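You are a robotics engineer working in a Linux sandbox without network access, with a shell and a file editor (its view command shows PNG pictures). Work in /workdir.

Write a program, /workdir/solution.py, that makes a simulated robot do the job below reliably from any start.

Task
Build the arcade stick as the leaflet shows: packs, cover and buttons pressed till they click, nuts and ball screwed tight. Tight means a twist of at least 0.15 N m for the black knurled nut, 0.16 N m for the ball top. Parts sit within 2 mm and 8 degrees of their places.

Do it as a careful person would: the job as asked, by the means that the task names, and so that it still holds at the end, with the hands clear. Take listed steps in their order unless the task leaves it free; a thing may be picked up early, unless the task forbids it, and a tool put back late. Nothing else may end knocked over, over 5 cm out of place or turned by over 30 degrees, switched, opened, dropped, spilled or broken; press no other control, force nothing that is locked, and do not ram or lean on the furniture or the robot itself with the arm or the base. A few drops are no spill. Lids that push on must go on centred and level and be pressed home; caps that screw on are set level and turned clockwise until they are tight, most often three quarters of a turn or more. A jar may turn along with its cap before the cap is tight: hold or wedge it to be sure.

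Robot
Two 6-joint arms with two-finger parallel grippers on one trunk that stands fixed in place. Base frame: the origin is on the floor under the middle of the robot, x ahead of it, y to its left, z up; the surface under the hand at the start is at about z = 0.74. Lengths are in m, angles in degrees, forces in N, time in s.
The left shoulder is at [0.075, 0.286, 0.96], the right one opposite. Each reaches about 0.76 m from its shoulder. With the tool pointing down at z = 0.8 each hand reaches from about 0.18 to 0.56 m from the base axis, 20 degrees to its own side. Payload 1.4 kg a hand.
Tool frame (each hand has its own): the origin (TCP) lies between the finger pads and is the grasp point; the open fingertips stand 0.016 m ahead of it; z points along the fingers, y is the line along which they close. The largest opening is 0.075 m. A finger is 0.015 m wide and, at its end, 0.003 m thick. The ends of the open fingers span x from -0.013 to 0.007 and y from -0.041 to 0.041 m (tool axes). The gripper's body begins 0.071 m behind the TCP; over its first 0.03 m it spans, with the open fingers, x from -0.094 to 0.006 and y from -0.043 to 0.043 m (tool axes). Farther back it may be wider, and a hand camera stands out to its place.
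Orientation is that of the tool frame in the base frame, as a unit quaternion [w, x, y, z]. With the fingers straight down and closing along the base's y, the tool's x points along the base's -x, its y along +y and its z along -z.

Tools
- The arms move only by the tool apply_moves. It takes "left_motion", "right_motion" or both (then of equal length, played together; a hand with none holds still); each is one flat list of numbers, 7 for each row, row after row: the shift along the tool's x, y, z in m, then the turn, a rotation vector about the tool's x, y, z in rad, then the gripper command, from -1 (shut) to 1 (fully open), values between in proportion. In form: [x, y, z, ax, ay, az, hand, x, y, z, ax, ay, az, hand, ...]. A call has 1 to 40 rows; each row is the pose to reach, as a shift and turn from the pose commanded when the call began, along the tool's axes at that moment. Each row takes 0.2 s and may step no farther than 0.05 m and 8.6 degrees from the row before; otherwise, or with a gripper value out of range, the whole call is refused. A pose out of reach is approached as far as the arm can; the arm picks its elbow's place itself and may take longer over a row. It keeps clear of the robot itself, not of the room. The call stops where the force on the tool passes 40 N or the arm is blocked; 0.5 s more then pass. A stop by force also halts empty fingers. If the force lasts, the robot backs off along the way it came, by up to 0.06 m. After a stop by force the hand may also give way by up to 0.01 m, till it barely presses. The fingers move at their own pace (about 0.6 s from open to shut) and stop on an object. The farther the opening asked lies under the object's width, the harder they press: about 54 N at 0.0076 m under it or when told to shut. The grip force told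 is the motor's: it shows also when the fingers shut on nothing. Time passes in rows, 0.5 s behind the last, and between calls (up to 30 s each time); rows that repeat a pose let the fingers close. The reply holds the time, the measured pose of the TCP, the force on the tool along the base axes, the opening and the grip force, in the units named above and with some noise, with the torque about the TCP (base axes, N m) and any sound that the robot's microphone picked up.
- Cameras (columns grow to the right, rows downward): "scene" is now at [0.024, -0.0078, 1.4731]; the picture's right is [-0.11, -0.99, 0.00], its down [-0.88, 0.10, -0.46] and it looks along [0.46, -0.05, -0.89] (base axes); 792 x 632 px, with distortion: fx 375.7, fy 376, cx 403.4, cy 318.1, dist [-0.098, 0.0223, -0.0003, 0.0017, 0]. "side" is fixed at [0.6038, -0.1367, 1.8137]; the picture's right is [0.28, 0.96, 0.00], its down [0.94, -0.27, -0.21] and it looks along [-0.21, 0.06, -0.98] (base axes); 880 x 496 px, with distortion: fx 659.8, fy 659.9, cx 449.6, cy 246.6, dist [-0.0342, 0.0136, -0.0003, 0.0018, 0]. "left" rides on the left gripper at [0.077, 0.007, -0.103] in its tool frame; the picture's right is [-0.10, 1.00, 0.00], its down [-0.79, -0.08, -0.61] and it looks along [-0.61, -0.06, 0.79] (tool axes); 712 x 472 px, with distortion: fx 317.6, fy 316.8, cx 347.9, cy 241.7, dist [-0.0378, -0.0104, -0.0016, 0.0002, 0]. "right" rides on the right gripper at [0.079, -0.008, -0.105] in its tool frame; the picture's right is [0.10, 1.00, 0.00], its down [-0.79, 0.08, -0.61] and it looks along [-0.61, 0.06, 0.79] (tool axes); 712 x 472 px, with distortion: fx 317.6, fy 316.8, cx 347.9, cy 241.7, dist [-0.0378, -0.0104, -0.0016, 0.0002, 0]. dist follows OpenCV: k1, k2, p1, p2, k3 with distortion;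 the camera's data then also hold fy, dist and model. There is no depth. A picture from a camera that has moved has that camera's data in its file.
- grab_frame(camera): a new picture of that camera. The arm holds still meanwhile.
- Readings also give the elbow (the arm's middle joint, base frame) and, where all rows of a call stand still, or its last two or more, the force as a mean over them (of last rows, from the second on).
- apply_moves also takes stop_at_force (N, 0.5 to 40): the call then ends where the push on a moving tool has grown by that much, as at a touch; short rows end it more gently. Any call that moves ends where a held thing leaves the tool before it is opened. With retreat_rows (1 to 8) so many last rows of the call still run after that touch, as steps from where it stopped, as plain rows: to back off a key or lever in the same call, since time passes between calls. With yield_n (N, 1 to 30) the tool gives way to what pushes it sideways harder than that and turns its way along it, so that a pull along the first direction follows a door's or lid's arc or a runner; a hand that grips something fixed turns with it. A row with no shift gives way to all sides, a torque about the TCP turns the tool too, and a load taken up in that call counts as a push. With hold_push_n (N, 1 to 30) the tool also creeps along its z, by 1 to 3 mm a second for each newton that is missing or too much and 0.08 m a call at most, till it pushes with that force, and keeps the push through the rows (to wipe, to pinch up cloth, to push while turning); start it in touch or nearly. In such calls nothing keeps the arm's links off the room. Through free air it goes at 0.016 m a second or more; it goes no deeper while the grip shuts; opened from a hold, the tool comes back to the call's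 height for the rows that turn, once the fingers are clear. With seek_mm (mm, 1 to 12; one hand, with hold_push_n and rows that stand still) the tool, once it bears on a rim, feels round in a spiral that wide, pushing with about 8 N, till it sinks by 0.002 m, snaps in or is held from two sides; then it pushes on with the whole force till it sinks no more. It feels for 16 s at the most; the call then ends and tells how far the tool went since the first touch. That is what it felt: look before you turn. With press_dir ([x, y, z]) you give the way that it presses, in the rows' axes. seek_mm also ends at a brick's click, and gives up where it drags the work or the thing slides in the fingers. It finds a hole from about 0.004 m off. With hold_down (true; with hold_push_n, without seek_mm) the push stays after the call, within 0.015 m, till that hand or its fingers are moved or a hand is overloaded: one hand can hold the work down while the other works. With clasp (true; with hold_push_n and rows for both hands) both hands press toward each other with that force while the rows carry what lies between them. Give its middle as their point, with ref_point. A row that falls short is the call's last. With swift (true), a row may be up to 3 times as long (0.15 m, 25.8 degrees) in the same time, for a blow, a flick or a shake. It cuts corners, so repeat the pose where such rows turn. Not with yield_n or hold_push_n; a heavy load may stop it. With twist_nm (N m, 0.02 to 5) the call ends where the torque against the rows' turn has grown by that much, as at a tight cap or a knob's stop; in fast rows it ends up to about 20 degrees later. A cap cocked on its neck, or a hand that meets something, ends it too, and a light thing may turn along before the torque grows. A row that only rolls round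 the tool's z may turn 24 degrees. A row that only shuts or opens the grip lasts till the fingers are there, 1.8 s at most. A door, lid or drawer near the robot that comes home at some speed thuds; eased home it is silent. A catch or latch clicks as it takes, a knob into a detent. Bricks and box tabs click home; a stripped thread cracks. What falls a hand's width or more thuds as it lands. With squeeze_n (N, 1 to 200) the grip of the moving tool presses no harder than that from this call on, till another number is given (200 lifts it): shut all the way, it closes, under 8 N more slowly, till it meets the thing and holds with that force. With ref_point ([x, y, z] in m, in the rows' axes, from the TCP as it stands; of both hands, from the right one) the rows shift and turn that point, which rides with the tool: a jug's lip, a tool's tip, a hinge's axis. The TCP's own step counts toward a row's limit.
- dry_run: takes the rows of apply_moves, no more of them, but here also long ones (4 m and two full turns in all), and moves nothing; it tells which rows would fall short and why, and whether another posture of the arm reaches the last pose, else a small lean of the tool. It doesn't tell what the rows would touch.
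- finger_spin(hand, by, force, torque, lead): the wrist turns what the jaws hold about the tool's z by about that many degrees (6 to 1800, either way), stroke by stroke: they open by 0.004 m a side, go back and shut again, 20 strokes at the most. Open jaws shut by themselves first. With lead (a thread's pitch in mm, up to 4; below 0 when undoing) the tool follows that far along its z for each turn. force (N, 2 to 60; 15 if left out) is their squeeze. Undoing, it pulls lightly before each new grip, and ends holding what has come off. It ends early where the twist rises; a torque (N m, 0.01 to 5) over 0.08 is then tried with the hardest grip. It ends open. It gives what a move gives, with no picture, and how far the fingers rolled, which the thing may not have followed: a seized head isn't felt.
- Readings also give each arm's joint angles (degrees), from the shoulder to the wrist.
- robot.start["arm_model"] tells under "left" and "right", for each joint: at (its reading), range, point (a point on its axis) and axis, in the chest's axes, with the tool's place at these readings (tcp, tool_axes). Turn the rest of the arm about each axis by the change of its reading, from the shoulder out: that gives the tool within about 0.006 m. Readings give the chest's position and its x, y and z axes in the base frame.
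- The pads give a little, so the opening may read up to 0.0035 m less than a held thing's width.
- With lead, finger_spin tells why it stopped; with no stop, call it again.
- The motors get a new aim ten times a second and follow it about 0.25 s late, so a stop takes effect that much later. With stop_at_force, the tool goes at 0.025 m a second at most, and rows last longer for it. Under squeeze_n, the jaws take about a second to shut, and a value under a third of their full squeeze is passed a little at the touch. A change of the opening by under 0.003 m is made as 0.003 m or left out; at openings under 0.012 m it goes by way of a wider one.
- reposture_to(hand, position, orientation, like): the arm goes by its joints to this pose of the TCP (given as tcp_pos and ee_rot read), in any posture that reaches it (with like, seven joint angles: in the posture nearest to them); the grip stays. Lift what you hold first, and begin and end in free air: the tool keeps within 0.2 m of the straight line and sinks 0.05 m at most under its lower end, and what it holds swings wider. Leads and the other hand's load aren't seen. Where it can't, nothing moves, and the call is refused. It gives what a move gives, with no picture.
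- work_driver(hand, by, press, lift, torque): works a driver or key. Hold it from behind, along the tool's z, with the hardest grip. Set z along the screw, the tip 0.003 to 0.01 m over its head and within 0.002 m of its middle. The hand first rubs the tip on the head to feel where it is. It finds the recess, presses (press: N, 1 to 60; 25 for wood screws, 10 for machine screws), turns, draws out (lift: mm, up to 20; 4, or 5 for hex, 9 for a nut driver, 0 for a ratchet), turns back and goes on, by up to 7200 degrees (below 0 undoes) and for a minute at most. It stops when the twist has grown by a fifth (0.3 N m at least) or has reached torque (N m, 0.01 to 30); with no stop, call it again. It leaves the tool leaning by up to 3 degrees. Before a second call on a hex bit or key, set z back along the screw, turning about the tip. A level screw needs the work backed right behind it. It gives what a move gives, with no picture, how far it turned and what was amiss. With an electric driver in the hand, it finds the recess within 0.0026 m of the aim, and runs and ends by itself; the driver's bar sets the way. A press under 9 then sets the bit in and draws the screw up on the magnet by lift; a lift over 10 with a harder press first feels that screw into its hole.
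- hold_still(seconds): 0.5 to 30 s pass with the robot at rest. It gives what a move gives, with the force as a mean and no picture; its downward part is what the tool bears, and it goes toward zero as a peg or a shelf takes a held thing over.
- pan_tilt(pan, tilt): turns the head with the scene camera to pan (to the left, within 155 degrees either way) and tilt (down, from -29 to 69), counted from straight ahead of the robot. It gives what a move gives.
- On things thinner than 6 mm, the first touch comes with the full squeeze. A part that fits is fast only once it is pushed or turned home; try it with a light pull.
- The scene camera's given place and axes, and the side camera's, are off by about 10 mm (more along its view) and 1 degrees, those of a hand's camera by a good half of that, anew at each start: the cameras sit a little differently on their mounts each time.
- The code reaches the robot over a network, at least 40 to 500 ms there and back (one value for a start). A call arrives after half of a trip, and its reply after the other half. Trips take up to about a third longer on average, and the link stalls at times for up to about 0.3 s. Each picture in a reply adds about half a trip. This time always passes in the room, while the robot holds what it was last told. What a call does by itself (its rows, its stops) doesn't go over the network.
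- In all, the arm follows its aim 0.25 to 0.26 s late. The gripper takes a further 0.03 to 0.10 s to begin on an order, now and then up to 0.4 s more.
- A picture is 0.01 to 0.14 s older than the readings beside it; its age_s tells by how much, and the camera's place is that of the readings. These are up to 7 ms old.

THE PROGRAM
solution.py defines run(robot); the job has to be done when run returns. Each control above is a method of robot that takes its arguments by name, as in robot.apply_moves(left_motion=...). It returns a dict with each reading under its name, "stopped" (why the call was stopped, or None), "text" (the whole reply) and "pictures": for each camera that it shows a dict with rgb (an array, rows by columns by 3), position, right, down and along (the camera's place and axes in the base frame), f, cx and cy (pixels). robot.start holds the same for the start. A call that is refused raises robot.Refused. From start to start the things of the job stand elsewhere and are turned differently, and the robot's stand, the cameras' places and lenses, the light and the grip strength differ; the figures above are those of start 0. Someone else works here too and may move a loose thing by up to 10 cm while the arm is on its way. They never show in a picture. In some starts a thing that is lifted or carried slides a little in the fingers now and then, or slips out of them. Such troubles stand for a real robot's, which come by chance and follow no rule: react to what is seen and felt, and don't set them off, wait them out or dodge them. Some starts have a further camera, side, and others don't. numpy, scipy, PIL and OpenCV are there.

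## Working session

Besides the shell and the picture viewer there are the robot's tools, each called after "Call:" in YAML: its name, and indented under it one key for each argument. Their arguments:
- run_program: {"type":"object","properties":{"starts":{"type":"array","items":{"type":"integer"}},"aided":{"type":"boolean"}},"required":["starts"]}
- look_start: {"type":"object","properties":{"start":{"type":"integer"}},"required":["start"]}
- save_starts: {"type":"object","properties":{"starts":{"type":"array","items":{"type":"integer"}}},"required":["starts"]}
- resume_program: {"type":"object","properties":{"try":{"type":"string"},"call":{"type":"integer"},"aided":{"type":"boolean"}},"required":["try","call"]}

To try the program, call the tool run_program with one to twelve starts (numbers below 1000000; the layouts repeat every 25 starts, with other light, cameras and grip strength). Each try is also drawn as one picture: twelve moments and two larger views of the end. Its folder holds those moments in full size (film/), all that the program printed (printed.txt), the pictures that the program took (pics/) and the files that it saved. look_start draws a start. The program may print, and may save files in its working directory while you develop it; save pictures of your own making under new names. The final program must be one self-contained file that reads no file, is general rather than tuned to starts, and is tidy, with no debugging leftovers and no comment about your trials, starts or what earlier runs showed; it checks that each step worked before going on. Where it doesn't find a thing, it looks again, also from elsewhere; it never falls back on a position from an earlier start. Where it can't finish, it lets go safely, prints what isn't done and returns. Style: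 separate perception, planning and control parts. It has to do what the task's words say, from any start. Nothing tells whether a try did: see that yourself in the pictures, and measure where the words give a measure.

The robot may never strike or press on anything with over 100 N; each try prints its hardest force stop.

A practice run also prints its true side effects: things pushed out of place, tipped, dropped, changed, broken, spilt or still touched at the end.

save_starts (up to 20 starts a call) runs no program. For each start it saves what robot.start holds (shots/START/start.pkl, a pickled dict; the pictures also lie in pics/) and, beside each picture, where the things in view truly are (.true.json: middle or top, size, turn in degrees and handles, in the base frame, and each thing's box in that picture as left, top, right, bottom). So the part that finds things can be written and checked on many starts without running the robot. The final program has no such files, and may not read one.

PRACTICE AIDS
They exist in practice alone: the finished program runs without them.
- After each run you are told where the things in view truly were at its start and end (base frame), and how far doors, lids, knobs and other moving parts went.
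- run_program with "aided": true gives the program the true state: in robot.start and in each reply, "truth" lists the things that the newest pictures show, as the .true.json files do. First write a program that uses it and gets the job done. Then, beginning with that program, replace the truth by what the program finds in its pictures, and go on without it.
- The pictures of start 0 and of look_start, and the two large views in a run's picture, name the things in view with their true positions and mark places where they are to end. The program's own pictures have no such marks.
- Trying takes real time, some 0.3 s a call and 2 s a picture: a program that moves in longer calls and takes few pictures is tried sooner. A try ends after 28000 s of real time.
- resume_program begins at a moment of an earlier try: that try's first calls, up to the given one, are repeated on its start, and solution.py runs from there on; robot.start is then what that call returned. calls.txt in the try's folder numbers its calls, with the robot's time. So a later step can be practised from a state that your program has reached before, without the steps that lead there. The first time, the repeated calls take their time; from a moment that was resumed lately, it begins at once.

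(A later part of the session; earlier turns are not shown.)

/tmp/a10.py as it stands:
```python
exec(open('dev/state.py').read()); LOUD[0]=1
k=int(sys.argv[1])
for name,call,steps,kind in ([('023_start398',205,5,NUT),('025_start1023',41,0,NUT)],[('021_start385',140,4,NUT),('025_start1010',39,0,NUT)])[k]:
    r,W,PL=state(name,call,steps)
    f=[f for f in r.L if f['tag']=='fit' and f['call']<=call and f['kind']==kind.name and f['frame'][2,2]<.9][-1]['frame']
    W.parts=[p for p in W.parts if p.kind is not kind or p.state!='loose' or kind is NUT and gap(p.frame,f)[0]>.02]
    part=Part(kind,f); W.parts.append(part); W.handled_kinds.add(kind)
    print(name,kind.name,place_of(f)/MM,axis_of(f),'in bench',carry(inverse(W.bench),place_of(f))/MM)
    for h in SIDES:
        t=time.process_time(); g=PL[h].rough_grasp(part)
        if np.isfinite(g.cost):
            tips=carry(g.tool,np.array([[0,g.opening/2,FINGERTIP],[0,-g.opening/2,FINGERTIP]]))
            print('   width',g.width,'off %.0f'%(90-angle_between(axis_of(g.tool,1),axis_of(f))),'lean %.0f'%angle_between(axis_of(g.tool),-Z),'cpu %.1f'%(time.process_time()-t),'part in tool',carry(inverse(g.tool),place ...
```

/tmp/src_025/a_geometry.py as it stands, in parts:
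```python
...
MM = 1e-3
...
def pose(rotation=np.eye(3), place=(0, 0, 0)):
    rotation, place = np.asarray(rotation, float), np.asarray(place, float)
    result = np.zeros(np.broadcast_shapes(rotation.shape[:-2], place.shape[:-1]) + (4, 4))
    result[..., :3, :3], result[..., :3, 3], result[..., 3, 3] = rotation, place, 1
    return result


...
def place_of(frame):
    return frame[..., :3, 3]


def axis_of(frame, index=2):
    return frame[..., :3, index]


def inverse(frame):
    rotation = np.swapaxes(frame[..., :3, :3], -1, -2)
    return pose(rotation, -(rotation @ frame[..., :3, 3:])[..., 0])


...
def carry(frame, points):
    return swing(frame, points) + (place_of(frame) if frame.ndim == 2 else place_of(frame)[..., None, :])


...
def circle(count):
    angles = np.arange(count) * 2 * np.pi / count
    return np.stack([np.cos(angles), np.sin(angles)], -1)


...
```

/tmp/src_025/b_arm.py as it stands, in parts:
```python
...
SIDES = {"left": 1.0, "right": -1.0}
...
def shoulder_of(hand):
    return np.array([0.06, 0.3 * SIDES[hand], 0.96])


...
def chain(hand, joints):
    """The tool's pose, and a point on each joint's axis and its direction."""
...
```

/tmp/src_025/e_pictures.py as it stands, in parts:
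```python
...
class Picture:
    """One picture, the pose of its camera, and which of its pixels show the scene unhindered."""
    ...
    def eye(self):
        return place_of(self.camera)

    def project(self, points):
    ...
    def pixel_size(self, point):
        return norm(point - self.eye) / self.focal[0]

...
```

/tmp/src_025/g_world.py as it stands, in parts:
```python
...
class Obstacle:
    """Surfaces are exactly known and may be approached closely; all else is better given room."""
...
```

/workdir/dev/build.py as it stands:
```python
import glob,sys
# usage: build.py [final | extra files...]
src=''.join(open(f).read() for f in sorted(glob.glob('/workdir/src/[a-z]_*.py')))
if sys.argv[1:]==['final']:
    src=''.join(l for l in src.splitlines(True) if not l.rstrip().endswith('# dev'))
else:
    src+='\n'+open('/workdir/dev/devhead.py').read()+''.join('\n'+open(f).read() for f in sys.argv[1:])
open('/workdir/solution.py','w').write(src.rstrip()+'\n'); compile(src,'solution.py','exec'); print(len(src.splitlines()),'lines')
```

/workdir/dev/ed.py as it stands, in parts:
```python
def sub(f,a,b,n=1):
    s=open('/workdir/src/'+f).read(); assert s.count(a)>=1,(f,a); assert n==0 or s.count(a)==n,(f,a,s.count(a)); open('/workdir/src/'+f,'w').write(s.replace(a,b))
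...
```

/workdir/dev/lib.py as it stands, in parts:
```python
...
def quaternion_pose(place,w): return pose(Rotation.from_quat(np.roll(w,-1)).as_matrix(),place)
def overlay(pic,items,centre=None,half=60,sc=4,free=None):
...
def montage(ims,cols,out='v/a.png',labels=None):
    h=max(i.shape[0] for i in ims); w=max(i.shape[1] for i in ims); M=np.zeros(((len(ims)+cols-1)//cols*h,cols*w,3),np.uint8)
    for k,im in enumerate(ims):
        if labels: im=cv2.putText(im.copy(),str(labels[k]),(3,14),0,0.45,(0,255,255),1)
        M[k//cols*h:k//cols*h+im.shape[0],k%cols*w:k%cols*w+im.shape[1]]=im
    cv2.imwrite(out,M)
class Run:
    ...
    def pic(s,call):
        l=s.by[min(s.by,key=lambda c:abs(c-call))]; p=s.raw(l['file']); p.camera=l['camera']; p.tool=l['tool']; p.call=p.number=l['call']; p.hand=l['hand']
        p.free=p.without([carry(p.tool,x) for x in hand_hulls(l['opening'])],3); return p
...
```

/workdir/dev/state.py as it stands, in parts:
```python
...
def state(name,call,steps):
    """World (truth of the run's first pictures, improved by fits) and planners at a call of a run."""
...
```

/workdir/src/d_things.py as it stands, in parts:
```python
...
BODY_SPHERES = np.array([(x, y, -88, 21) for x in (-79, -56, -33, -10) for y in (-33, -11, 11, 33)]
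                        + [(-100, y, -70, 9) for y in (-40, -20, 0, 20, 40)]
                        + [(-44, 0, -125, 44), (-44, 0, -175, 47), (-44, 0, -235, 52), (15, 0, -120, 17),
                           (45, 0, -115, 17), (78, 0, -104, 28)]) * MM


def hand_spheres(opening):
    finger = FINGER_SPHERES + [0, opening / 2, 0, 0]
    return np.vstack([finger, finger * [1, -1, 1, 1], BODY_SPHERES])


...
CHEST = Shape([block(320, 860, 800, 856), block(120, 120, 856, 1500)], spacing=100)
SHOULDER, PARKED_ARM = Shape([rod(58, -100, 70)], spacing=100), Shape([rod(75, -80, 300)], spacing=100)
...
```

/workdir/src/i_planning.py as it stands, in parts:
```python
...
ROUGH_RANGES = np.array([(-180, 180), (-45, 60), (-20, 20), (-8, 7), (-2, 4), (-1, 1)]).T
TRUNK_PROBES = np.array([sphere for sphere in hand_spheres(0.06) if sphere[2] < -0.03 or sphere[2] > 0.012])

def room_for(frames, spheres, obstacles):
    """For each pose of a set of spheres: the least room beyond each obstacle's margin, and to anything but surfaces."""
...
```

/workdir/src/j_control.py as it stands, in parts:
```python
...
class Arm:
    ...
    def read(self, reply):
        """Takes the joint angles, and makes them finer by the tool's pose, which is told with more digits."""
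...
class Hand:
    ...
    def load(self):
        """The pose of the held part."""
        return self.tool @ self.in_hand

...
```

```bash
cd /workdir; for s in 0 1 2 3 4 5; do cut -d' ' -f3- runs/027_start$s/say.txt | grep -v '>>' | cut -c1-170; done
```

```text
left (0.21, 0.195) 30 -12 -16:Y-15 -12:Y-16 -8:Y-16 -4:Y-17 0:Y-18 4:Y-19 8:Y-20 12:Y-21
left (0.21, 0.195) 30 0 -16:Y-37 -12:Y-35 -8:Y-34 -4:Y-33 0:Y-32 4:Y-33 8:Y-34 12:Y-35
left (0.21, 0.195) 45 -12 -16:Y-2 -12:Y-6 -8:Y-9 -4:Y-12 0:Y-15 4:Y-18 8:Y-20 12:Y-21
left (0.21, 0.195) 45 0 -16:Y-24 -12:Y-28 -8:Y-32 -4:Y-33 0:Y-32 4:n-33 t: row 4 (row 4: the arm would meet the robot's body; short by 0.006 m and 
left (0.21, 0.195) 60 -12 -16:Y12 -12:Y7 -8:Y2 -4:Y-4 0:n-9 t: row 4 (row 4: the arm would meet the robot's body; short by 0.004 m and 
left (0.21, 0.195) 60 0 -16:Y-3 -12:Y-10 -8:Y-16 -4:n-22 t: row 4 (row 4: the arm would meet the robot's body; short by 0.009 m and 
left (0.21, 0.195) 75 -12 -16:Y19 -12:Y12 -8:Y4 -4:n-3 t: row 4 (row 4: the arm would meet the robot's body; short by 0.008 m and 
left (0.21, 0.195) 75 0 -16:Y13 -12:Y6 -8:n-1 t: row 4 (row 4: the arm would meet the robot's body; short by 0.009 m and 
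left (0.21, 0.195) 90 -12 -16:Y10 -12:Y3 -8:n-4 t: row 4 (row 4: the arm would meet the robot's body; short by 0.009 m and 
left (0.21, 0.195) 90 0 -16:Y10 -12:Y3 -8:n-4 t: row 4 (row 4: the arm would meet the robot's body; short by 0.012 m and 
left (0.21, 0.195) 105 -12 -16:n-19 t: row 4 (row 4: the arm would meet the robot's body; short by 0.014 m and 
left (0.21, 0.195) 105 0 -16:x0 -12:x0 -8:x0 -4:x0 0:x0 4:x0 8:x0 12:x0
left (0.21, 0.195) 120 -12 -16:x0 -12:x0 -8:x0 -4:x0 0:x0 4:x0 8:x0 12:x0
left (0.21, 0.195) 120 0 -16:x0 -12:x0 -8:x0 -4:x0 0:x0 4:x0 8:x0 12:x0
END cpu 1
left (0.205, 0.03) 30 -12 -16:Y-18 -12:Y-18 -8:Y-19 -4:Y-19 0:Y-19 4:Y-19 8:Y-20 12:Y-21
left (0.205, 0.03) 30 0 -16:Y-37 -12:Y-35 -8:Y-34 -4:Y-33 0:Y-32 4:Y-33 8:Y-34 12:n-35 t: row 4 (row 4: the arm would meet the robot's body; short by 0.005 m and 
left (0.205, 0.03) 45 -12 -16:Y-7 -12:Y-10 -8:Y-13 -4:Y-15 0:Y-17 4:Y-19 8:n-20 t: row 4 (row 4: the arm would meet the robot's body; short by 0.004 m and 
left (0.205, 0.03) 45 0 -16:Y-29 -12:Y-32 -8:Y-34 -4:n-33 t: row 4 (row 4: the arm would meet the robot's body; short by 0.004 m and 
left (0.205, 0.03) 60 -12 -16:Y8 -12:Y3 -8:Y-3 -4:n-8 t: row 4 (row 4: the arm would meet the robot's body; short by 0.004 m and 
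left (0.205, 0.03) 60 0 -16:Y-8 -12:n-15 t: row 4 (row 4: the arm would meet the robot's body; short by 0.003 m and 
left (0.205, 0.03) 75 -12 -16:Y14 -12:x0 -8:x0 -4:x0 0:x0 4:x0 8:x0 12:x0
left (0.205, 0.03) 75 0 -16:x0 -12:x0 -8:x0 -4:x0 0:x0 4:x0 8:x0 12:x0
left (0.205, 0.03) 90 -12 -16:x0 -12:x0 -8:x0 -4:x0 0:x0 4:x0 8:x0 12:x0
left (0.205, 0.03) 90 0 -16:x0 -12:x0 -8:x0 -4:x0 0:x0 4:x0 8:x0 12:x0
left (0.205, 0.03) 105 -12 -16:x0 -12:x0 -8:x0 -4:x0 0:x0 4:x0 8:x0 12:x0
left (0.205, 0.03) 105 0 -16:x0 -12:x0 -8:x0 -4:x0 0:x0 4:x0 8:x0 12:x0
left (0.205, 0.03) 120 -12 -16:x0 -12:x0 -8:x0 -4:x0 0:x0 4:x0 8:x0 12:x0
left (0.205, 0.03) 120 0 -16:x0 -12:x0 -8:x0 -4:x0 0:x0 4:x0 8:x0 12:x0
END cpu 1
right (0.205, 0.03) 30 -12 -16:Y-18 -12:Y-18 -8:Y-19 -4:Y-19 0:Y-19 4:Y-19 8:Y-20 12:Y-21
right (0.205, 0.03) 30 0 -16:Y-37 -12:Y-35 -8:Y-34 -4:Y-33 0:Y-32 4:Y-33 8:Y-34 12:n-35 rt: row 4 (row 4: the arm would meet the robot's body; short by 0.005 m and
right (0.205, 0.03) 45 -12 -16:Y-7 -12:Y-10 -8:Y-13 -4:Y-15 0:Y-17 4:n-19 rt: row 4 (row 4: the arm would meet the robot's body; short by 0.003 m and
right (0.205, 0.03) 45 0 -16:Y-29 -12:Y-32 -8:Y-34 -4:n-33 rt: row 4 (row 4: the arm would meet the robot's body; short by 0.006 m and
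right (0.205, 0.03) 60 -12 -16:Y8 -12:Y3 -8:Y-3 -4:n-8 rt: row 4 (row 4: the arm would meet the robot's body; short by 0.008 m and
right (0.205, 0.03) 60 0 -16:Y-8 -12:n-15 rt: row 4 (row 4: the arm would meet the robot's body; short by 0.004 m and
right (0.205, 0.03) 75 -12 -16:Y14 -12:n7 rt: row 4 (row 4: the arm would meet the robot's body; short by 0.005 m and
right (0.205, 0.03) 75 0 -16:Y8 -12:n1 rt: row 4 (row 4: the arm would meet the robot's body; short by 0.012 m and
right (0.205, 0.03) 90 -12 -16:Y5 -12:n-2 rt: row 4 (row 4: the arm would meet the robot's body; short by 0.013 m and
right (0.205, 0.03) 90 0 -16:Y5 -12:n-2 rt: row 4 (row 4: the arm would meet the robot's body; short by 0.014 m and
right (0.205, 0.03) 105 -12 -16:n-24 rt: row 4 (row 4: the arm would meet the robot's body; short by 0.027 m and
right (0.205, 0.03) 105 0 -16:n-20 rt: row 4 (row 4: the arm would meet the robot's body; short by 0.025 m and
right (0.205, 0.03) 120 -12 -16:n-44 rt: row 4 (row 4: the arm would meet the robot's body; short by 0.049 m and
right (0.205, 0.03) 120 0 -16:n-40 rt: row 4 (row 4: the arm would meet the robot's body; short by 0.045 m and
END cpu 1
left (0.21, 0.195) -30 -12 16:Y-15 12:Y-16 8:Y-16 4:Y-17 0:Y-18 -4:Y-19 -8:Y-20 -12:Y-21
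left (0.21, 0.195) -30 0 16:Y-37 12:Y-35 8:Y-34 4:Y-33 0:Y-32 -4:Y-33 -8:Y-34 -12:Y-35
left (0.21, 0.195) -45 -12 16:Y-2 12:Y-6 8:Y-9 4:Y-12 0:Y-15 -4:Y-18 -8:Y-20 -12:n-21 t: row 4 (row 4: the arm would meet the robot's body; short by 0.006 m and 
left (0.21, 0.195) -45 0 16:Y-24 12:Y-28 8:Y-32 4:Y-33 0:n-32 t: row 4 (row 4: the arm would meet the robot's body; short by 0.004 m and 
left (0.21, 0.195) -60 -12 16:Y12 12:Y7 8:Y2 4:Y-4 0:n-9 t: row 4 (row 4: the arm would meet the robot's body; short by 0.007 m and 
left (0.21, 0.195) -60 0 16:Y-3 12:Y-10 8:n-16 t: row 4 (row 4: the arm would meet the robot's body; short by 0.004 m and 
left (0.21, 0.195) -75 -12 16:Y19 12:Y12 8:n4 t: row 4 (row 4: the arm would meet the robot's body; short by 0.005 m and 
left (0.21, 0.195) -75 0 16:Y13 12:Y6 8:n-1 t: row 4 (row 4: the arm would meet the robot's body; short by 0.01 m and 4
left (0.21, 0.195) -90 -12 16:Y10 12:n3 t: row 4 (row 4: the arm would meet the robot's body; short by 0.004 m and 
left (0.21, 0.195) -90 0 16:Y10 12:n3 t: row 4 (row 4: the arm would meet the robot's body; short by 0.004 m and 
left (0.21, 0.195) -105 -12 16:n-19 t: row 4 (row 4: the arm would meet the robot's body; short by 0.017 m and 
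left (0.21, 0.195) -105 0 16:n-15 t: row 4 (row 4: the arm would meet the robot's body; short by 0.014 m and 
left (0.21, 0.195) -120 -12 16:n-41 t: row 4 (row 4: the arm would meet the robot's body; short by 0.031 m and 
left (0.21, 0.195) -120 0 16:n-37 t: row 4 (row 4: the arm would meet the robot's body; short by 0.028 m and 
END cpu 1
left (0.205, 0.03) -30 -12 16:Y-18 12:Y-18 8:Y-19 4:Y-19 0:Y-19 -4:Y-19 -8:Y-20 -12:Y-21
left (0.205, 0.03) -30 0 16:Y-37 12:Y-35 8:Y-34 4:Y-33 0:Y-32 -4:Y-33 -8:Y-34 -12:n-35 t: row 4 (row 4: the arm would meet the robot's body; short by 0.003 m and 
left (0.205, 0.03) -45 -12 16:Y-7 12:Y-10 8:Y-13 4:Y-15 0:Y-17 -4:Y-19 -8:n-20 t: row 4 (row 4: the arm would meet the robot's body; short by 0.007 m and 
left (0.205, 0.03) -45 0 16:Y-29 12:Y-32 8:Y-34 4:n-33 t: row 4 (row 4: the arm would meet the robot's body; short by 0.005 m and 
left (0.205, 0.03) -60 -12 16:Y8 12:Y3 8:Y-3 4:n-8 t: row 4 (row 4: the arm would meet the robot's body; short by 0.007 m and 
left (0.205, 0.03) -60 0 16:Y-8 12:n-15 t: row 4 (row 4: the arm would meet the robot's body; short by 0.004 m and 
left (0.205, 0.03) -75 -12 16:Y14 12:n7 t: row 4 (row 4: the arm would meet the robot's body; short by 0.004 m and 
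left (0.205, 0.03) -75 0 16:Y8 12:n1 t: row 4 (row 4: the arm would meet the robot's body; short by 0.01 m and 4
left (0.205, 0.03) -90 -12 16:Y5 12:n-2 t: row 4 (row 4: the arm would meet the robot's body; short by 0.012 m and 
left (0.205, 0.03) -90 0 16:Y5 12:n-2 t: row 4 (row 4: the arm would meet the robot's body; short by 0.013 m and 
left (0.205, 0.03) -105 -12 16:n-24 t: row 4 (row 4: the arm would meet the robot's body; short by 0.024 m and 
left (0.205, 0.03) -105 0 16:n-20 t: row 4 (row 4: the arm would meet the robot's body; short by 0.022 m and 
left (0.205, 0.03) -120 -12 16:n-44 t: row 4 (row 4: the arm would meet the robot's body; short by 0.043 m and 
left (0.205, 0.03) -120 0 16:n-40 t: row 4 (row 4: the arm would meet the robot's body; short by 0.04 m and 2
END cpu 1
right (0.205, 0.03) -30 -12 16:Y-18 12:Y-18 8:Y-19 4:Y-19 0:Y-19 -4:Y-19 -8:Y-20 -12:Y-21
right (0.205, 0.03) -30 0 16:Y-37 12:Y-35 8:Y-34 4:Y-33 0:Y-32 -4:Y-33 -8:Y-34 -12:n-35 rt: row 4 (row 4: the arm would meet the robot's body; short by 0.004 m and
right (0.205, 0.03) -45 -12 16:Y-7 12:Y-10 8:Y-13 4:Y-15 0:Y-17 -4:Y-19 -8:n-20 rt: row 4 (row 4: the arm would meet the robot's body; short by 0.005 m and
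right (0.205, 0.03) -45 0 16:Y-29 12:Y-32 8:Y-34 4:n-33 rt: row 4 (row 4: the arm would meet the robot's body; short by 0.004 m and
right (0.205, 0.03) -60 -12 16:Y8 12:Y3 8:Y-3 4:n-8 rt: row 4 (row 4: the arm would meet the robot's body; short by 0.005 m and
right (0.205, 0.03) -60 0 16:Y-8 12:n-15 rt: row 4 (row 4: the arm would meet the robot's body; short by 0.004 m and
right (0.205, 0.03) -75 -12 16:x0 12:x0 8:x0 4:x0 0:x0 -4:x0 -8:x0 -12:x0
right (0.205, 0.03) -75 0 16:x0 12:x0 8:x0 4:x0 0:x0 -4:x0 -8:x0 -12:x0
right (0.205, 0.03) -90 -12 16:x0 12:x0 8:x0 4:x0 0:x0 -4:x0 -8:x0 -12:x0
right (0.205, 0.03) -90 0 16:x0 12:x0 8:x0 4:x0 0:x0 -4:x0 -8:x0 -12:x0
right (0.205, 0.03) -105 -12 16:x0 12:x0 8:x0 4:x0 0:x0 -4:x0 -8:x0 -12:x0
right (0.205, 0.03) -105 0 16:x0 12:x0 8:x0 4:x0 0:x0 -4:x0 -8:x0 -12:x0
right (0.205, 0.03) -120 -12 16:x0 12:x0 8:x0 4:x0 0:x0 -4:x0 -8:x0 -12:x0
right (0.205, 0.03) -120 0 16:x0 12:x0 8:x0 4:x0 0:x0 -4:x0 -8:x0 -12:x0
END cpu 1
```

```bash
cd /workdir; ls runs/026_start1198 runs/026_start1198/film; python3 -c "
from PIL import Image
import glob
for f in sorted(glob.glob('runs/026_start1198/film/*'))[:3]: print(f,Image.open(f).size)"; sed -n 1,200p runs/026_start1198/say.txt | cut -c1-200 | sed -n 1,40p
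```

```text
runs/026_start1198:
calls.txt
film
film.png
log.pkl
pics
printed.txt
say.txt
solution.py

runs/026_start1198/film:
00_0s.png
01_16s.png
02_36s.png
03_58s.png
04_82s.png
05_99s.png
06_111s.png
07_135s.png
08_163s.png
09_197s.png
10_242s.png
11_277s.png
runs/026_start1198/film/00_0s.png (640, 400)
runs/026_start1198/film/01_16s.png (640, 400)
runs/026_start1198/film/02_36s.png (640, 400)
6 9s case [387.92 119.25 807.59] support 0.92
31 48s ===== LEDGE
31 48s [array([0.2 , 0.21, 0.75]), array([0.25, 0.18, 0.76])]
33 51s identify knurled nut -> knurled nut views 1 rivals 7 score 0.56 tilt 42 slant 39 [-0.24  0.33  2.29] [201.24 208.31 749.29]
36 61s identify knurled nut -> knurled nut views 1 rivals 0 score 1.22 tilt 49 slant 17 [ 0.47 -0.61  2.84] [201.94 207.37 749.84]
36 61s identify white button -> white button views 1 rivals 0 score 1.26 tilt 0 slant 44 [-2.8  -1.14  0.34] [251.17 132.02 762.84]
36 61s identify knurled nut -> knurled nut views 1 rivals 0 score 0.87 tilt 0 slant 33 [-0.06  0.71  0.02] [245.63 176.62 755.02]
38 66s identify knurled nut -> knurled nut views 2 rivals 0 score 0.65 tilt 43 slant 40 [-0.01 -0.35 -0.53] [201.93 207.02 749.31]
38 66s   TRUTH [([0.26, 0.17, 0.755], -90.0, 0), ([0.217, 0.202, 0.75], -48.0, 46)]
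38 66s rough left [ 56.59 -15.73  -0.84   0.38   2.79   0.39] 9.14157789324863
38 66s rough right [ 49.31 -16.67 -18.36  -4.     2.88   0.83] inf
38 66s take knurled nut left cost 9.1 lean 16 width 0.023 rough True
41 76s identify knurled nut -> knurled nut views 3 rivals 0 score 1.15 tilt 42 slant 15 [0.03 0.34 0.15] [201.96 207.36 749.45]
42 82s at grasp [ 1.07  0.32  1.02 -0.14 -0.15  0.14]
44 85s gripped 0.0119 12.3 0.023
45 86s    >> apply_moves stopped in row 3 (left hand): the held thing left the tool; the commanded pose is now the measured one 
45 86s MISHAP the left arm was stopped: stopped in row 3 (left hand): the held thing left the tool; the commanded pose is now the measured one 
46 87s    >> apply_moves None heard: thud
53 94s identify knurled nut -> knurled nut views 1 rivals 0 score 1.27 tilt 1 slant 26 [0.52 0.01 0.12] [246.14 176.63 755.14]
53 94s identify ball top -> ball top views 1 rivals 0 score 1.37 tilt 1 slant 40 [ 1.16  0.52 -0.61] [226.13 282.03 764.49]
53 94s bore False -0.00 shown 1001 turned 0 tilt 0 [ 1.04  2.2  -2.76]
53 94s identify green button -> green button views 1 rivals 0 score 1.70 tilt 0 slant 42 [-1.61  1.04  0.37] [252.57  73.46 762.87]
53 94s   TRUTH [([0.26, 0.17, 0.755], -90.0, 0), ([0.196, 0.202, 0.007], 140.0, 180)]
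53 94s take knurled nut left cost 0.0 lean 1 width 0.022 rough False
56 99s identify knurled nut -> knurled nut views 2 rivals 0 score 1.18 tilt 0 slant 26 [ 0.06 -0.05  0.27] [246.2  176.58 755.42]
57 105s at grasp [-0.64 -1.23  0.29 -0.17  0.07 -0.22]
58 106s gripped 0.0206 51.7 0.022
60 107s held knurled nut evidence 0.80 0.86 0.24 support 0.58 49 [-0.26  0.   -0.07  0.03  1.05 -0.  ]
60 107s GOT knurled nut
60 107s   TRUTH [([0.26, 0.169, 0.793], -90.0, 1), ([0.196, 0.202, 0.007], 140.0, 180)]
60 107s set down [248.41  22.34 769.71] cost 6.0 lean 1 tilt 0
65 117s ===== DROP bay cover
67 121s identify bay cover -> bay cover views 1 rivals 0 score 1.30 tilt 1 slant 24 [1.36 1.23 0.04] [252.02 397.17 755.04]
67 121s identify dust washer -> dust washer views 1 rivals 0 score 1.00 tilt 0 slant 39 [1.68 3.01 0.11] [318.02 372.87 757.81]
69 125s identify bay cover -> bay cover views 2 rivals 0 score 1.11 tilt 1 slant 32 [-0.18  0.03 -0.1 ] [251.84 397.2  754.94]
69 125s   TRUTH [([0.27, 0.39, 0.755], -90.0, 0)]
69 125s take bay cover left cost 0.1 lean 1 width 0.042 rough False
72 127s identify bay cover -> bay cover views 3 rivals 0 score 0.97 tilt 1 slant 26 [ 0.33 -0.07  0.23] [252.17 397.13 755.17]
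73 132s at grasp [ 0.64  0.64  0.64  0.17 -0.03  0.12]
74 133s gripped 0.0408 51.9 0.042
```

View /workdir/runs/026_start1198/film.png

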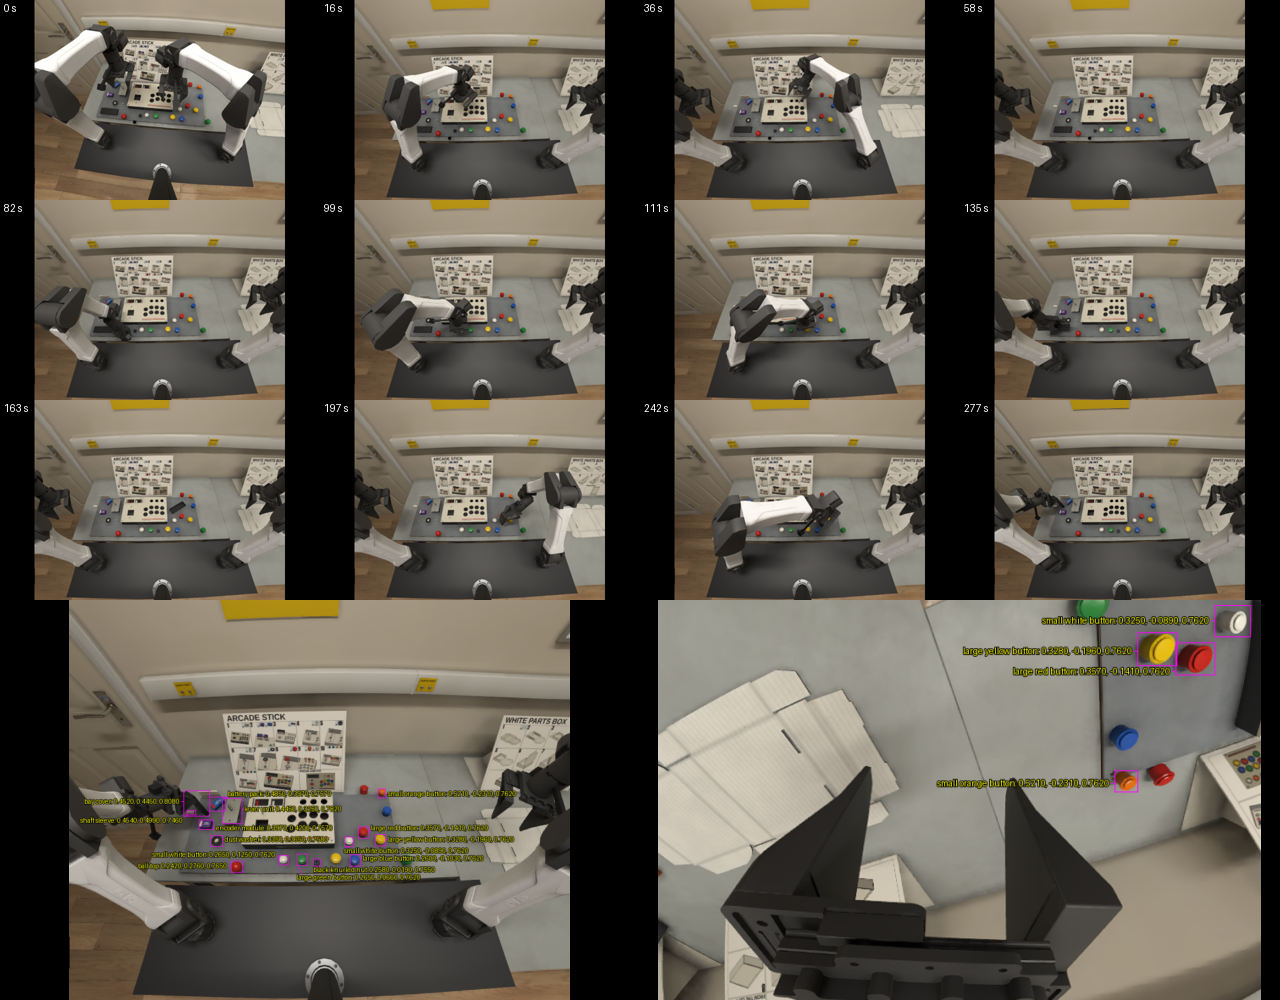

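```bash
cd /workdir; cat dev/lib.py | head -60; cat dev/state.py; sed -n 1,60p src/e_pictures.py
```

```text
import glob,pickle,time,sys,json
for f in sorted(glob.glob('/workdir/src/[a-h]_*.py')): exec(compile(open(f).read(),f,'exec'))
NOTES=[]
def note(tag,**kw): NOTES.append(dict(tag=tag,**kw))
PU=np.array([MM]*3+[DEG]*3); LOUD=[0]
def say(*a):
    if LOUD[0]: print(*a)
np.set_printoptions(precision=2,suppress=True,linewidth=190)
def quaternion_pose(place,w): return pose(Rotation.from_quat(np.roll(w,-1)).as_matrix(),place)
def overlay(pic,items,centre=None,half=60,sc=4,free=None):
    c=pic.project(place_of(items[0][1]) if centre is None else centre); x0,y0=np.round(c).astype(int)-half
    im=(255*(pic.rgb/255.)**.7).astype(np.uint8)
    if free is not None: im=np.where(free[...,None]>0,im,im//2+np.uint8([0,0,60]))
    im=cv2.warpAffine(im[...,::-1].copy(),np.array([[sc,0,-x0*sc],[0,sc,-y0*sc]],float),(int(2*half*sc),)*2,flags=cv2.INTER_CUBIC)
    for sh,fr in items:
        e,_,px,ac=pic.edge_lines(sh,fr)
        for u,k in zip(px,e['sort']): cv2.circle(im,tuple(np.round((u-[x0,y0])*sc).astype(int).tolist()),1,(255,0,255) if k==MARK else (255,255,0),-1)
    return im
def montage(ims,cols,out='v/a.png',labels=None):
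    h=max(i.shape[0] for i in ims); w=max(i.shape[1] for i in ims); M=np.zeros(((len(ims)+cols-1)//cols*h,cols*w,3),np.uint8)
    for k,im in enumerate(ims):
        if labels: im=cv2.putText(im.copy(),str(labels[k]),(3,14),0,0.45,(0,255,255),1)
        M[k//cols*h:k//cols*h+im.shape[0],k%cols*w:k%cols*w+im.shape[1]]=im
    cv2.imwrite(out,M)
class Run:
    def __init__(s,d):
        s.d=d if '/' in d else glob.glob('/workdir/runs/'+d+'*')[0]; s.L=pickle.load(open(s.d+'/log.pkl','rb'))
        s.files=sorted((f for f in glob.glob(s.d+'/pics/*.png') if not f.split('/')[-1].startswith('000')),key=lambda f:int(f.split('/')[-1].split('_')[0]))
        s.looks=[l for l in s.L if l['tag'] in('look','extra')]; s.truths={l['call']:l['truth'] for l in s.L if l['tag']=='truth'}; hf=[f for f in s.files if 'scene' not in f and 'side' not in f]
        for l,f in zip(s.looks,hf): l['file']=f
        s.looks=[l for l in s.looks if l['tag']=='look']; s.by={l['call']:l for l in s.looks}; s.scenes=[f for f in s.files if 'scene' in f]
    def raw(s,f):
        j=json.load(open(f[:-4]+'.json')); j['rgb']=cv2.imread(f)[...,::-1]; return Picture(j)
    def pic(s,call):
        l=s.by[min(s.by,key=lambda c:abs(c-call))]; p=s.raw(l['file']); p.camera=l['camera']; p.tool=l['tool']; p.call=p.number=l['call']; p.hand=l['hand']
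        p.free=p.without([carry(p.tool,x) for x in hand_hulls(l['opening'])],3); return p
    def fit(s,call): return [l for l in s.L if l['tag']=='fit' and l['call']==call][-1]
KINDS={k.name:k for k in (BATTERY,ENCODER,COVER,LEVER,NUT,SLEEVE,WASHER,BALL,*BUTTONS.values())}
TR=pickle.load(open('/workdir/dev/truth.pkl','rb'))
NAMES={'lever':LEVER,'sleeve':SLEEVE,'washer':WASHER,'battery':BATTERY,'encoder':ENCODER,'cover':COVER,'nut':NUT,'ball':BALL,**{c+' button':k for c,k in BUTTONS.items()}}
def kind_of(n): return [k for s,k in NAMES.items() if s in n][0]
DATA=sorted(glob.glob('/workdir/runs/01[124]_start*'))
def dataset(d):
    r=Run(d); r.s=int(d.split('start')[-1])%25; r.W=W=World(); C=[l for l in r.L if l["tag"]=="case"][0]["case"]; W.set_bench(C); T=TR[r.s]
    w=[t for t in T if 'washer' in t['name']][0]['centre']; M=W.case@inverse(shift(w[0]+.066,w[1]-.255,CASE_TOP))
    r.truth=[(kind_of(t['name']),carry(M,np.array(t['centre'])),t) for t in T]
    r.scene=p=r.raw(r.scenes[0]); g=search_case(p,p.free,W.case,.04,[0]); f=fit_pose(CASE_FACE,[(p,p.free)],g,belief(15,1),reaches=(3,2,2)); p.camera=W.case@inverse(f.frame)@p.camera; r.leaflet=find_leaflet(p,C); W.leaflet=r.leaflet
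    return r
def to_mine(r):
    W=[l for l in r.L if l['tag']=='case'][0]['case']; s=int(r.d.split('start')[-1])%25; w=[t for t in TR[s] if 'washer' in t['name']][0]['centre']
    return W@inverse(shift(w[0]+.066,w[1]-.255,CASE_TOP))
MOVED={'350':283,'354':594,'355':214,'356':163}
exec(open('dev/lib.py').read()); exec(open('src/i_planning.py').read())
def state(name,call,steps):
    """World (truth of the run's first pictures, improved by fits) and planners at a call of a run."""
    r=Run(name); W=World(); W.set_bench([l for l in r.L if l['tag']=='case'][0]['case']); M=to_mine(r); PL={}
    for h in SIDES:
        l=[l for l in r.looks if l['hand']==h][0]; c=Calibration(h,inverse(chain(h,l['joints'])[0])@l['told'])
        for l in r.looks:
            if l['call']<=call and l['hand']==h and l['seen']: c.add_camera(l['joints'],l['travel'],*l['seen'][:2])
        PL[h]=Planner(W,c)
    seen={}
    for c,T in r.truths.items():
        if c<=call:
            for t in T:
                try: k=kind_of(t['name'])
                except IndexError: continue
                p=carry(M,np.array(t['centre']))
                if W.inside_case(p)<0 and p[2]<.79: seen[k.name,tuple((p[:2]/.02).round())]=(k,p,t,c)
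    for st in LEAFLET_STEPS[:steps]: W.parts.append(Part(st.kind,W.case@st.seat,'mounted'))
    for k,p,t,c in sorted(seen.values(),key=lambda v:-v[3]):
        if k in W.lacking(W.parts) and not W.parts_at(p):
            fr=pose(turn(Z,t['yaw']+{BATTERY:180,ENCODER:180,LEVER:90}.get(k,0))[:3,:3],p)
            for f in r.L:
                if f['tag']=='fit' and f['call']<=call and f['kind']==k.name and norm(place_of(f['frame'])-p)<.012: fr=f['frame']
            W.parts.append(Part(k,fr))
    return r,W,PL
# ======================================================================================================================
# Perception: pictures and edge fitting
# ======================================================================================================================

LINEAR_LIGHT = ((np.arange(256) / 255.0) ** 2.2).astype(np.float32)
DARK_NOISE = 0.004
CLEAR_EDGE = 0.035


def sample(image, pixels, mode=cv2.INTER_LINEAR, border=cv2.BORDER_REPLICATE):
    pixels = np.asarray(pixels, np.float32)
    flat = pixels.reshape(-1, pixels.shape[-2], 2) if pixels.ndim > 2 else pixels[None]
    if not flat.size:
        return np.zeros(pixels.shape[:-1] + image.shape[2:], image.dtype)
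    return cv2.remap(image, flat, None, mode, borderMode=border).reshape(pixels.shape[:-1] + image.shape[2:])


class Picture:
    """One picture, the pose of its camera, and which of its pixels show the scene unhindered."""

    def __init__(self, data):
        self.rgb = np.ascontiguousarray(data["rgb"], np.uint8)
        axes = np.array([data["right"], data["down"], data["along"]]).T
        self.told = pose(Rotation.from_matrix(axes).as_matrix(), data["position"])
        self.camera = self.told
        self.focal = np.array([data["f"], data.get("fy", data["f"])])
        self.centre = np.array([data["cx"], data["cy"]])
        self.lens = np.array(data.get("dist", np.zeros(5)), float)
        self.light = cv2.GaussianBlur(LINEAR_LIGHT[self.rgb], (0, 0), 0.7)
        self.free = np.zeros(self.rgb.shape[:2], np.uint8)
        self.free[4:-4, 4:-4] = 1

    @property
    def eye(self):
        return place_of(self.camera)

    def project(self, points):
        local = (points - self.eye) @ self.camera[:3, :3]
        flat = np.clip(local[..., :2] / np.maximum(local[..., 2:], 1e-3), -20, 20)
        x, y = np.clip(flat[..., 0], -1.6, 1.6), np.clip(flat[..., 1], -1.6, 1.6)
        square = np.minimum(x * x + y * y, 2.6)
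        k1, k2, p1, p2 = self.lens[:4]
        skew = np.stack([2 * p1 * x * y + p2 * (square + 2 * x * x), p1 * (square + 2 * y * y) + 2 * p2 * x * y], -1)
        return (flat * (1 + k1 * square + k2 * square ** 2)[..., None] + skew) * self.focal + self.centre

    def rays(self, pixels):
        matrix = np.array([[self.focal[0], 0, self.centre[0]], [0, self.focal[1], self.centre[1]], [0, 0, 1]])
        flat = cv2.undistortPointsIter(np.array(pixels, float).reshape(-1, 1, 2), matrix, self.lens, None, None,
                                       (cv2.TERM_CRITERIA_COUNT, 20, 0))[:, 0]
        return unit(swing(self.camera, np.c_[flat, np.ones(len(flat))]))

    def on_level(self, pixels, z):
        rays = self.rays(pixels)
        return self.eye + rays * ((z - self.eye[2]) / np.minimum(rays[:, 2], -0.02))[:, None]

    def pixel_size(self, point):
        return norm(point - self.eye) / self.focal[0]

    def is_free(self, pixels, free=None):
        return sample(self.free if free is None else free, pixels, cv2.INTER_NEAREST, cv2.BORDER_CONSTANT) > 0
```

```bash
cd /workdir; cat > /tmp/b1.py <<'EOF'
exec(open('dev/lib.py').read())
ims=[]
def draw(p,T,half,sc,c):
    x0,y0=np.round(p.project(carry(T,np.array(c)))).astype(int)-half
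    im=(255*(p.rgb/255.)**.5).astype(np.uint8)
    im=cv2.warpAffine(im[...,::-1].copy(),np.array([[sc,0,-x0*sc],[0,sc,-y0*sc]],float),(int(2*half*sc),)*2,flags=cv2.INTER_CUBIC)
    for s in BODY_SPHERES[-3:]:
        P=carry(T,s[:3]); u=(p.project(P)-[x0,y0])*sc
        cv2.circle(im,tuple(u.astype(int).tolist()),int(s[3]/p.pixel_size(P)*sc),(0,255,255),1)
    return im
for name in ('023_start398','023_start399','023_start400'):
    r=Run(name)
    b=[l['call'] for l in r.L if l['tag']=='say' and l['text'].startswith('bore')]
    for l in r.looks:
        other='left' if l['hand']=='right' else 'right'
        pl=[x for x in r.L if x['tag']=='play' and x['hand']==other and x['call']<l['call']]
        if l['call'] in b and pl and abs(pl[-1]['joints'][0]+40)>10:
            T=chain(other,pl[-1]['joints'])[0]; p=r.pic(l['call']); ims.append(draw(p,T,200,1,[.04,0,-.08])); print(name,l['call']); break
import json
for s,cam in (('start0','side'),('start0','scene')):
    j=json.load(open(f'{s}/pics/000_{cam}.json')); j['rgb']=cv2.imread(f'{s}/pics/000_{cam}.png')[...,::-1]; p=Picture(j)
    for T in (quaternion_pose([0.2639, 0.0729, 0.9839],[0.004, 0.002, 1.0, -0.002]),)+((quaternion_pose([0.2518, -0.1045, 1.0142],[0.002, -0.002, 1.0, 0.008]),) if cam=='side' else ()):
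        ims.append(draw(p,T,80,2.5,[.04,0,-.1]))
montage(ims,3)
EOF
python3 /tmp/b1.py
```

```text
023_start398 622
023_start399 344
023_start400 371
```

View /workdir/v/a.png

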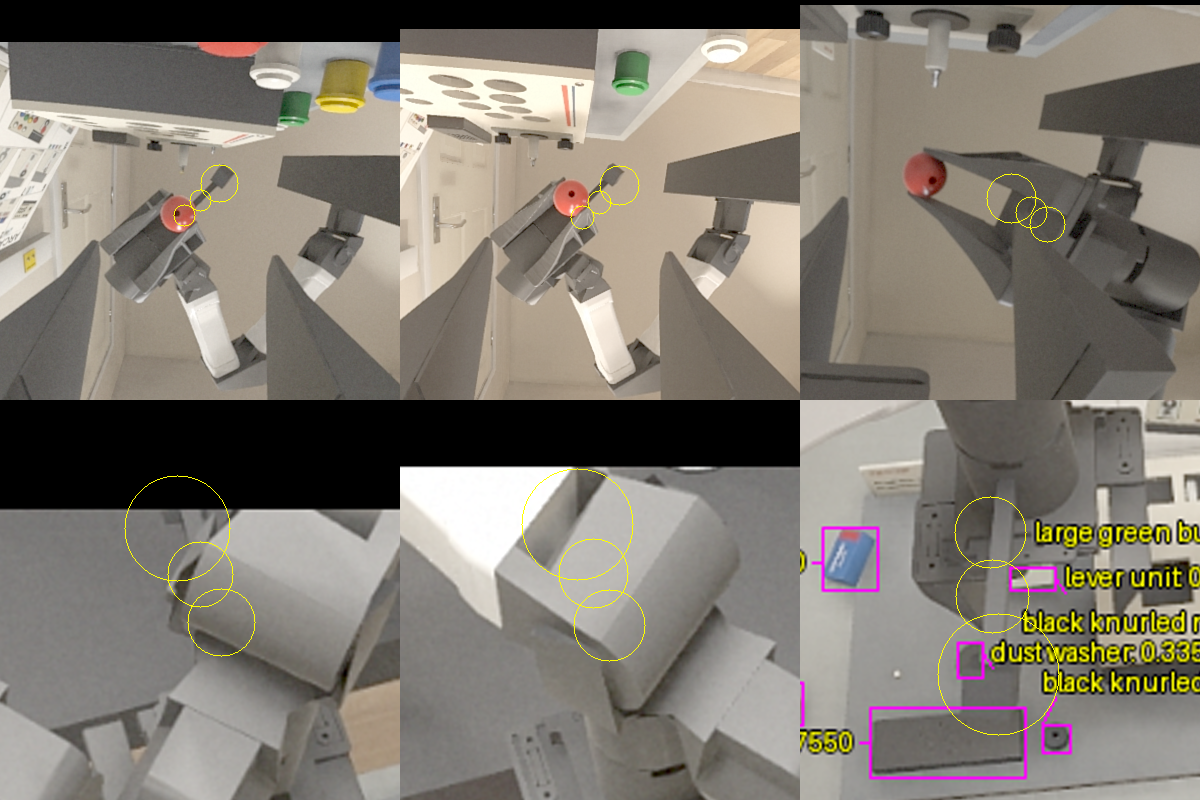

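```bash
cd /workdir; cat > /tmp/b2.py <<'EOF'
exec(open('dev/lib.py').read())
A=[]
for d in sorted(glob.glob('runs/02[1236]_start*')):
    L=pickle.load(open(d+'/log.pkl','rb'))
    for h in SIDES:
        l=[l for l in L if l['tag']=='look' and l['hand']==h][0]; m=inverse(chain(h,l['joints'])[0])@l['told']; A.append(np.r_[place_of(m)/MM,axis_of(m),SIDES[h]])
A=np.array(A)
for s in (1,-1): print(A[A[:,-1]==s].min(0),A[A[:,-1]==s].max(0))
r=Run('023_start399'); p=r.pic(344); l=r.by[344]; other='left' if l['hand']=='right' else 'right'
pl=[x for x in r.L if x['tag']=='play' and x['hand']==other and x['call']<344][-1]; T=chain(other,pl['joints'])[0]
c=carry(T,np.array([.08,0,-.108])); print(p.pixel_size(c)/MM,carry(inverse(T),p.eye))
im=overlay(p,[],c,30,8)
j=json.load(open('start0/pics/000_scene.json')); j['rgb']=cv2.imread(glob.glob('shots/*/pics/000_scene.png')[0] if 0 else 'runs/027_start0/pics/000_scene.png')[...,::-1]; q=Picture(j); T=quaternion_pose([0.2639, 0.0729, 0.9839],[0.004, 0.002, 1.0, -0.002])
c=carry(T,np.array([.08,0,-.108])); print(q.pixel_size(c)/MM)
montage([im,overlay(q,[],c,30,8)],2)
EOF
python3 /tmp/b2.py
```

```text
[  77.34    5.63 -105.9    -0.61   -0.06    0.79    1.  ] [  80.87    9.52 -102.85   -0.61   -0.06    0.79    1.  ]
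[  78.05   -8.54 -105.45   -0.61    0.06    0.79   -1.  ] [  81.04   -6.63 -103.02   -0.61    0.06    0.79   -1.  ]
1.4121449650072986 [-0.04 -0.03  0.32]
1.1221316928603942
```

View /workdir/v/a.png

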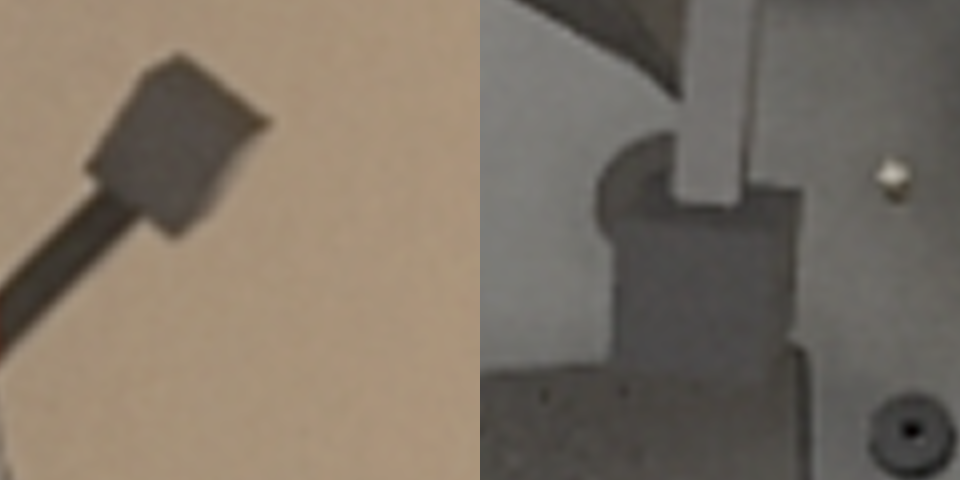

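```bash
cd /workdir; cat > /tmp/ed1.py <<'EOF'
exec(open('dev/ed.py').read())
sub('i_planning.py','TRUNK_PROBES = np.array([sphere for sphere in hand_spheres(0.06) if sphere[2] < -0.03 or sphere[2] > 0.012])',
'''TRUNK_PROBES = np.array([(x, y, z, radius) for x, y, z, radius in hand_spheres(0.06) if x < 0.03 and not -0.03 < z < 0.012]
                        + [CAMERA_SPHERE])''')
sub('d_things.py','''(45, 0, -115, 17), (78, 0, -104, 28)]) * MM
''','''(45, 0, -115, 17), (78, 0, -104, 28)]) * MM
CAMERA_SPHERE = np.array([85, 0, -111, 18]) * MM
''')
EOF
cp -r src /tmp/src_027; python3 /tmp/ed1.py; cat > /tmp/b3.py <<'EOF'
exec(open('dev/state.py').read())
R=pickle.load(open('dev/dry.pkl','rb')); T=np.array([r[1] for r in R]); bad=np.array([r[2] for r in R]); sh=np.array([r[3] for r in R])
trunk=[Obstacle(CHEST, np.eye(4), 15 * MM), Obstacle(SHOULDER, pose(place=shoulder_of('left')), 14 * MM)]
old=np.array([sphere for sphere in hand_spheres(0.06) if sphere[2] < -0.03 or sphere[2] > 0.012])
for P in (old,TRUNK_PROBES):
    d=room_for(T,P,trunk)[0]; print(len(P),'missed',(bad&(d>0)).sum(),np.c_[d[bad&(d>0)]/MM,sh[bad&(d>0)]/MM].round().tolist(),'false',(~bad&(d<0)).sum(),'of bad',bad.sum())
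EOF
python3 /tmp/b3.py; bash dev/p2.sh /tmp/a10.py
```

```text
73 missed 0 [] false 234 of bad 318
72 missed 0 [] false 185 of bad 318
rough left [-60.62  -4.73  12.45  -3.88   1.34   0.23] 4.181891443657067
   width 0.022 off -45 lean 14 cpu 2.1 part in tool [-0.82  1.43 17.93] tips [[11.1, 7.2, 9.0], [-13.3, -7.4, 14.8]]
rough right [-31.05 -10.7   -6.4    1.98   0.87  -0.23] 4.551326845503887
   width 0.024 off -15 lean 13 cpu 1.3 part in tool [-2.5   0.52 14.61] tips [[5.7, 14.1, 10.6], [-10.7, -11.9, 6.8]]
rough left [-61.62  -5.78  11.1   -3.8    1.47  -0.11] 4.119367726638919
   width 0.022 off -47 lean 13 cpu 1.9 part in tool [-0.93  1.44 17.78] tips [[11.2, 7.0, 8.8], [-13.7, -6.9, 14.2]]
rough right [-27.34 -11.07  -9.89   2.17   2.66   0.52] 4.532145340897655
   width 0.024 off -14 lean 13 cpu 1.1 part in tool [-4.4   0.5  14.63] tips [[3.3, 15.3, 10.8], [-11.7, -11.5, 6.8]]
rough left [ 53.14 -10.56  -7.33  -3.35   0.79   0.27] 4.252442343155086
   width 0.022 off 46 lean 13 cpu 2.1 part in tool [-0.84 -1.43 16.91] tips [[-12.7, 9.2, 12.6], [9.9, -8.6, 9.0]]
rough right [-24.81 -10.52  -6.89   4.03   1.31   0.36] 1.367280265281876
   width 0.022 off -0 lean 12 cpu 1.9 part in tool [-2.92  0.02 12.14] tips [[3.5, 14.8, 7.9], [-9.5, -11.0, 4.8]]
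rough left [51.11 -9.61 -6.9  -3.69  1.36  0.05] 4.123532971990962
   width 0.022 off 47 lean 12 cpu 1.7 part in tool [-0.61 -1.43 17.44] tips [[-12.0, 9.9, 12.8], [9.7, -8.9, 8.9]]
rough right [-26.53 -10.18  -5.     3.97   1.33  -0.29] 1.2368041807500765
   width 0.022 off 0 lean 11 cpu 1.6 part in tool [-3.16 -0.01 12.79] tips [[3.5, 14.7, 7.7], [-9.8, -11.0, 5.4]]
021_start385 knurled nut [194.59  23.09 749.61] [-0.63  0.22  0.74] in bench [-190.27   77.72  -48.39]
023_start398 knurled nut [208.4  192.36 749.64] [-0.67  0.    0.74] in bench [-185.18   91.34  -48.36]
025_start1023 knurled nut [211.44 195.05 749.39] [-0.67 -0.02  0.74] in bench [-184.51   91.49  -48.61]
025_start1010 knurled nut [221.41  31.22 749.16] [-0.62  0.26  0.74] in bench [-188.04   75.65  -48.84]
```

```bash
cd /workdir; python3 dev/build.py dev/x_drop2.py >/dev/null; diff runs/026_start1198/solution.py solution.py
```

```text
402a403
> CAMERA_SPHERE = np.array([85, 0, -111, 18]) * MM
470a472,477
>     def nearest_closings(self, directions):
>         """For directions in the part's frame: the angle to the nearest in which a grasp shuts, and that grasp's width."""
>         closings, first = np.unique(axis_of(products(self.spins, self.grasps), 1).round(3), axis=0, return_index=True)
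>         alignments = abs(directions @ unit(closings).T).clip(0, 1)
>         return np.arccos(alignments.max(1)) / DEG, self.widths[first % len(self.widths)][alignments.argmax(1)]
> 
1545,1546c1552,1554
< ROUGH_RANGES = np.array([(-180, 180), (-45, 60), (-20, 20), (-4, 7), (-2, 4), (-1, 1)]).T
< TRUNK_PROBES = np.array([sphere for sphere in hand_spheres(0.06) if sphere[2] < -0.03 or sphere[2] > 0.012])
---
> ROUGH_RANGES = np.array([(-180, 180), (-45, 60), (-20, 20), (-8, 7), (-2, 4), (-1, 1)]).T
> TRUNK_PROBES = np.array([(x, y, z, radius) for x, y, z, radius in hand_spheres(0.06) if x < 0.03 and not -0.03 < z < 0.012]
>                         + [CAMERA_SPHERE])
1684,1686d1691
<         proper = np.unique(axis_of(products(part.frame @ kind.spins, kind.grasps), 1).round(3), axis=0)
<         askew = np.arccos(abs(closings @ unit(proper).T).max(1).clip(0, 1)) / DEG
<         costs = askew / 15 + angle_between(first - second, closings) / 10 + 4 * np.exp(-bite / 2.5) + ((offset - 1) / 4) ** 2 + endward ** 2
1687a1693,1697
>         askew, final_widths = kind.nearest_closings(swing(inverse(part.frame), closings))
>         # A part that turns its flat faces to the pads is held by a shallow bite; any other has to be passed.
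>         costs = np.where(final_widths < widths - 5 * MM, 4 * np.exp(-(bite + 8) / 2.5),
>                          4 * np.exp(-bite / 2.5) + angle_between(first - second, closings) / 10)
>         costs += askew / 15 + ((offset - 1) / 4) ** 2 + endward ** 2
```

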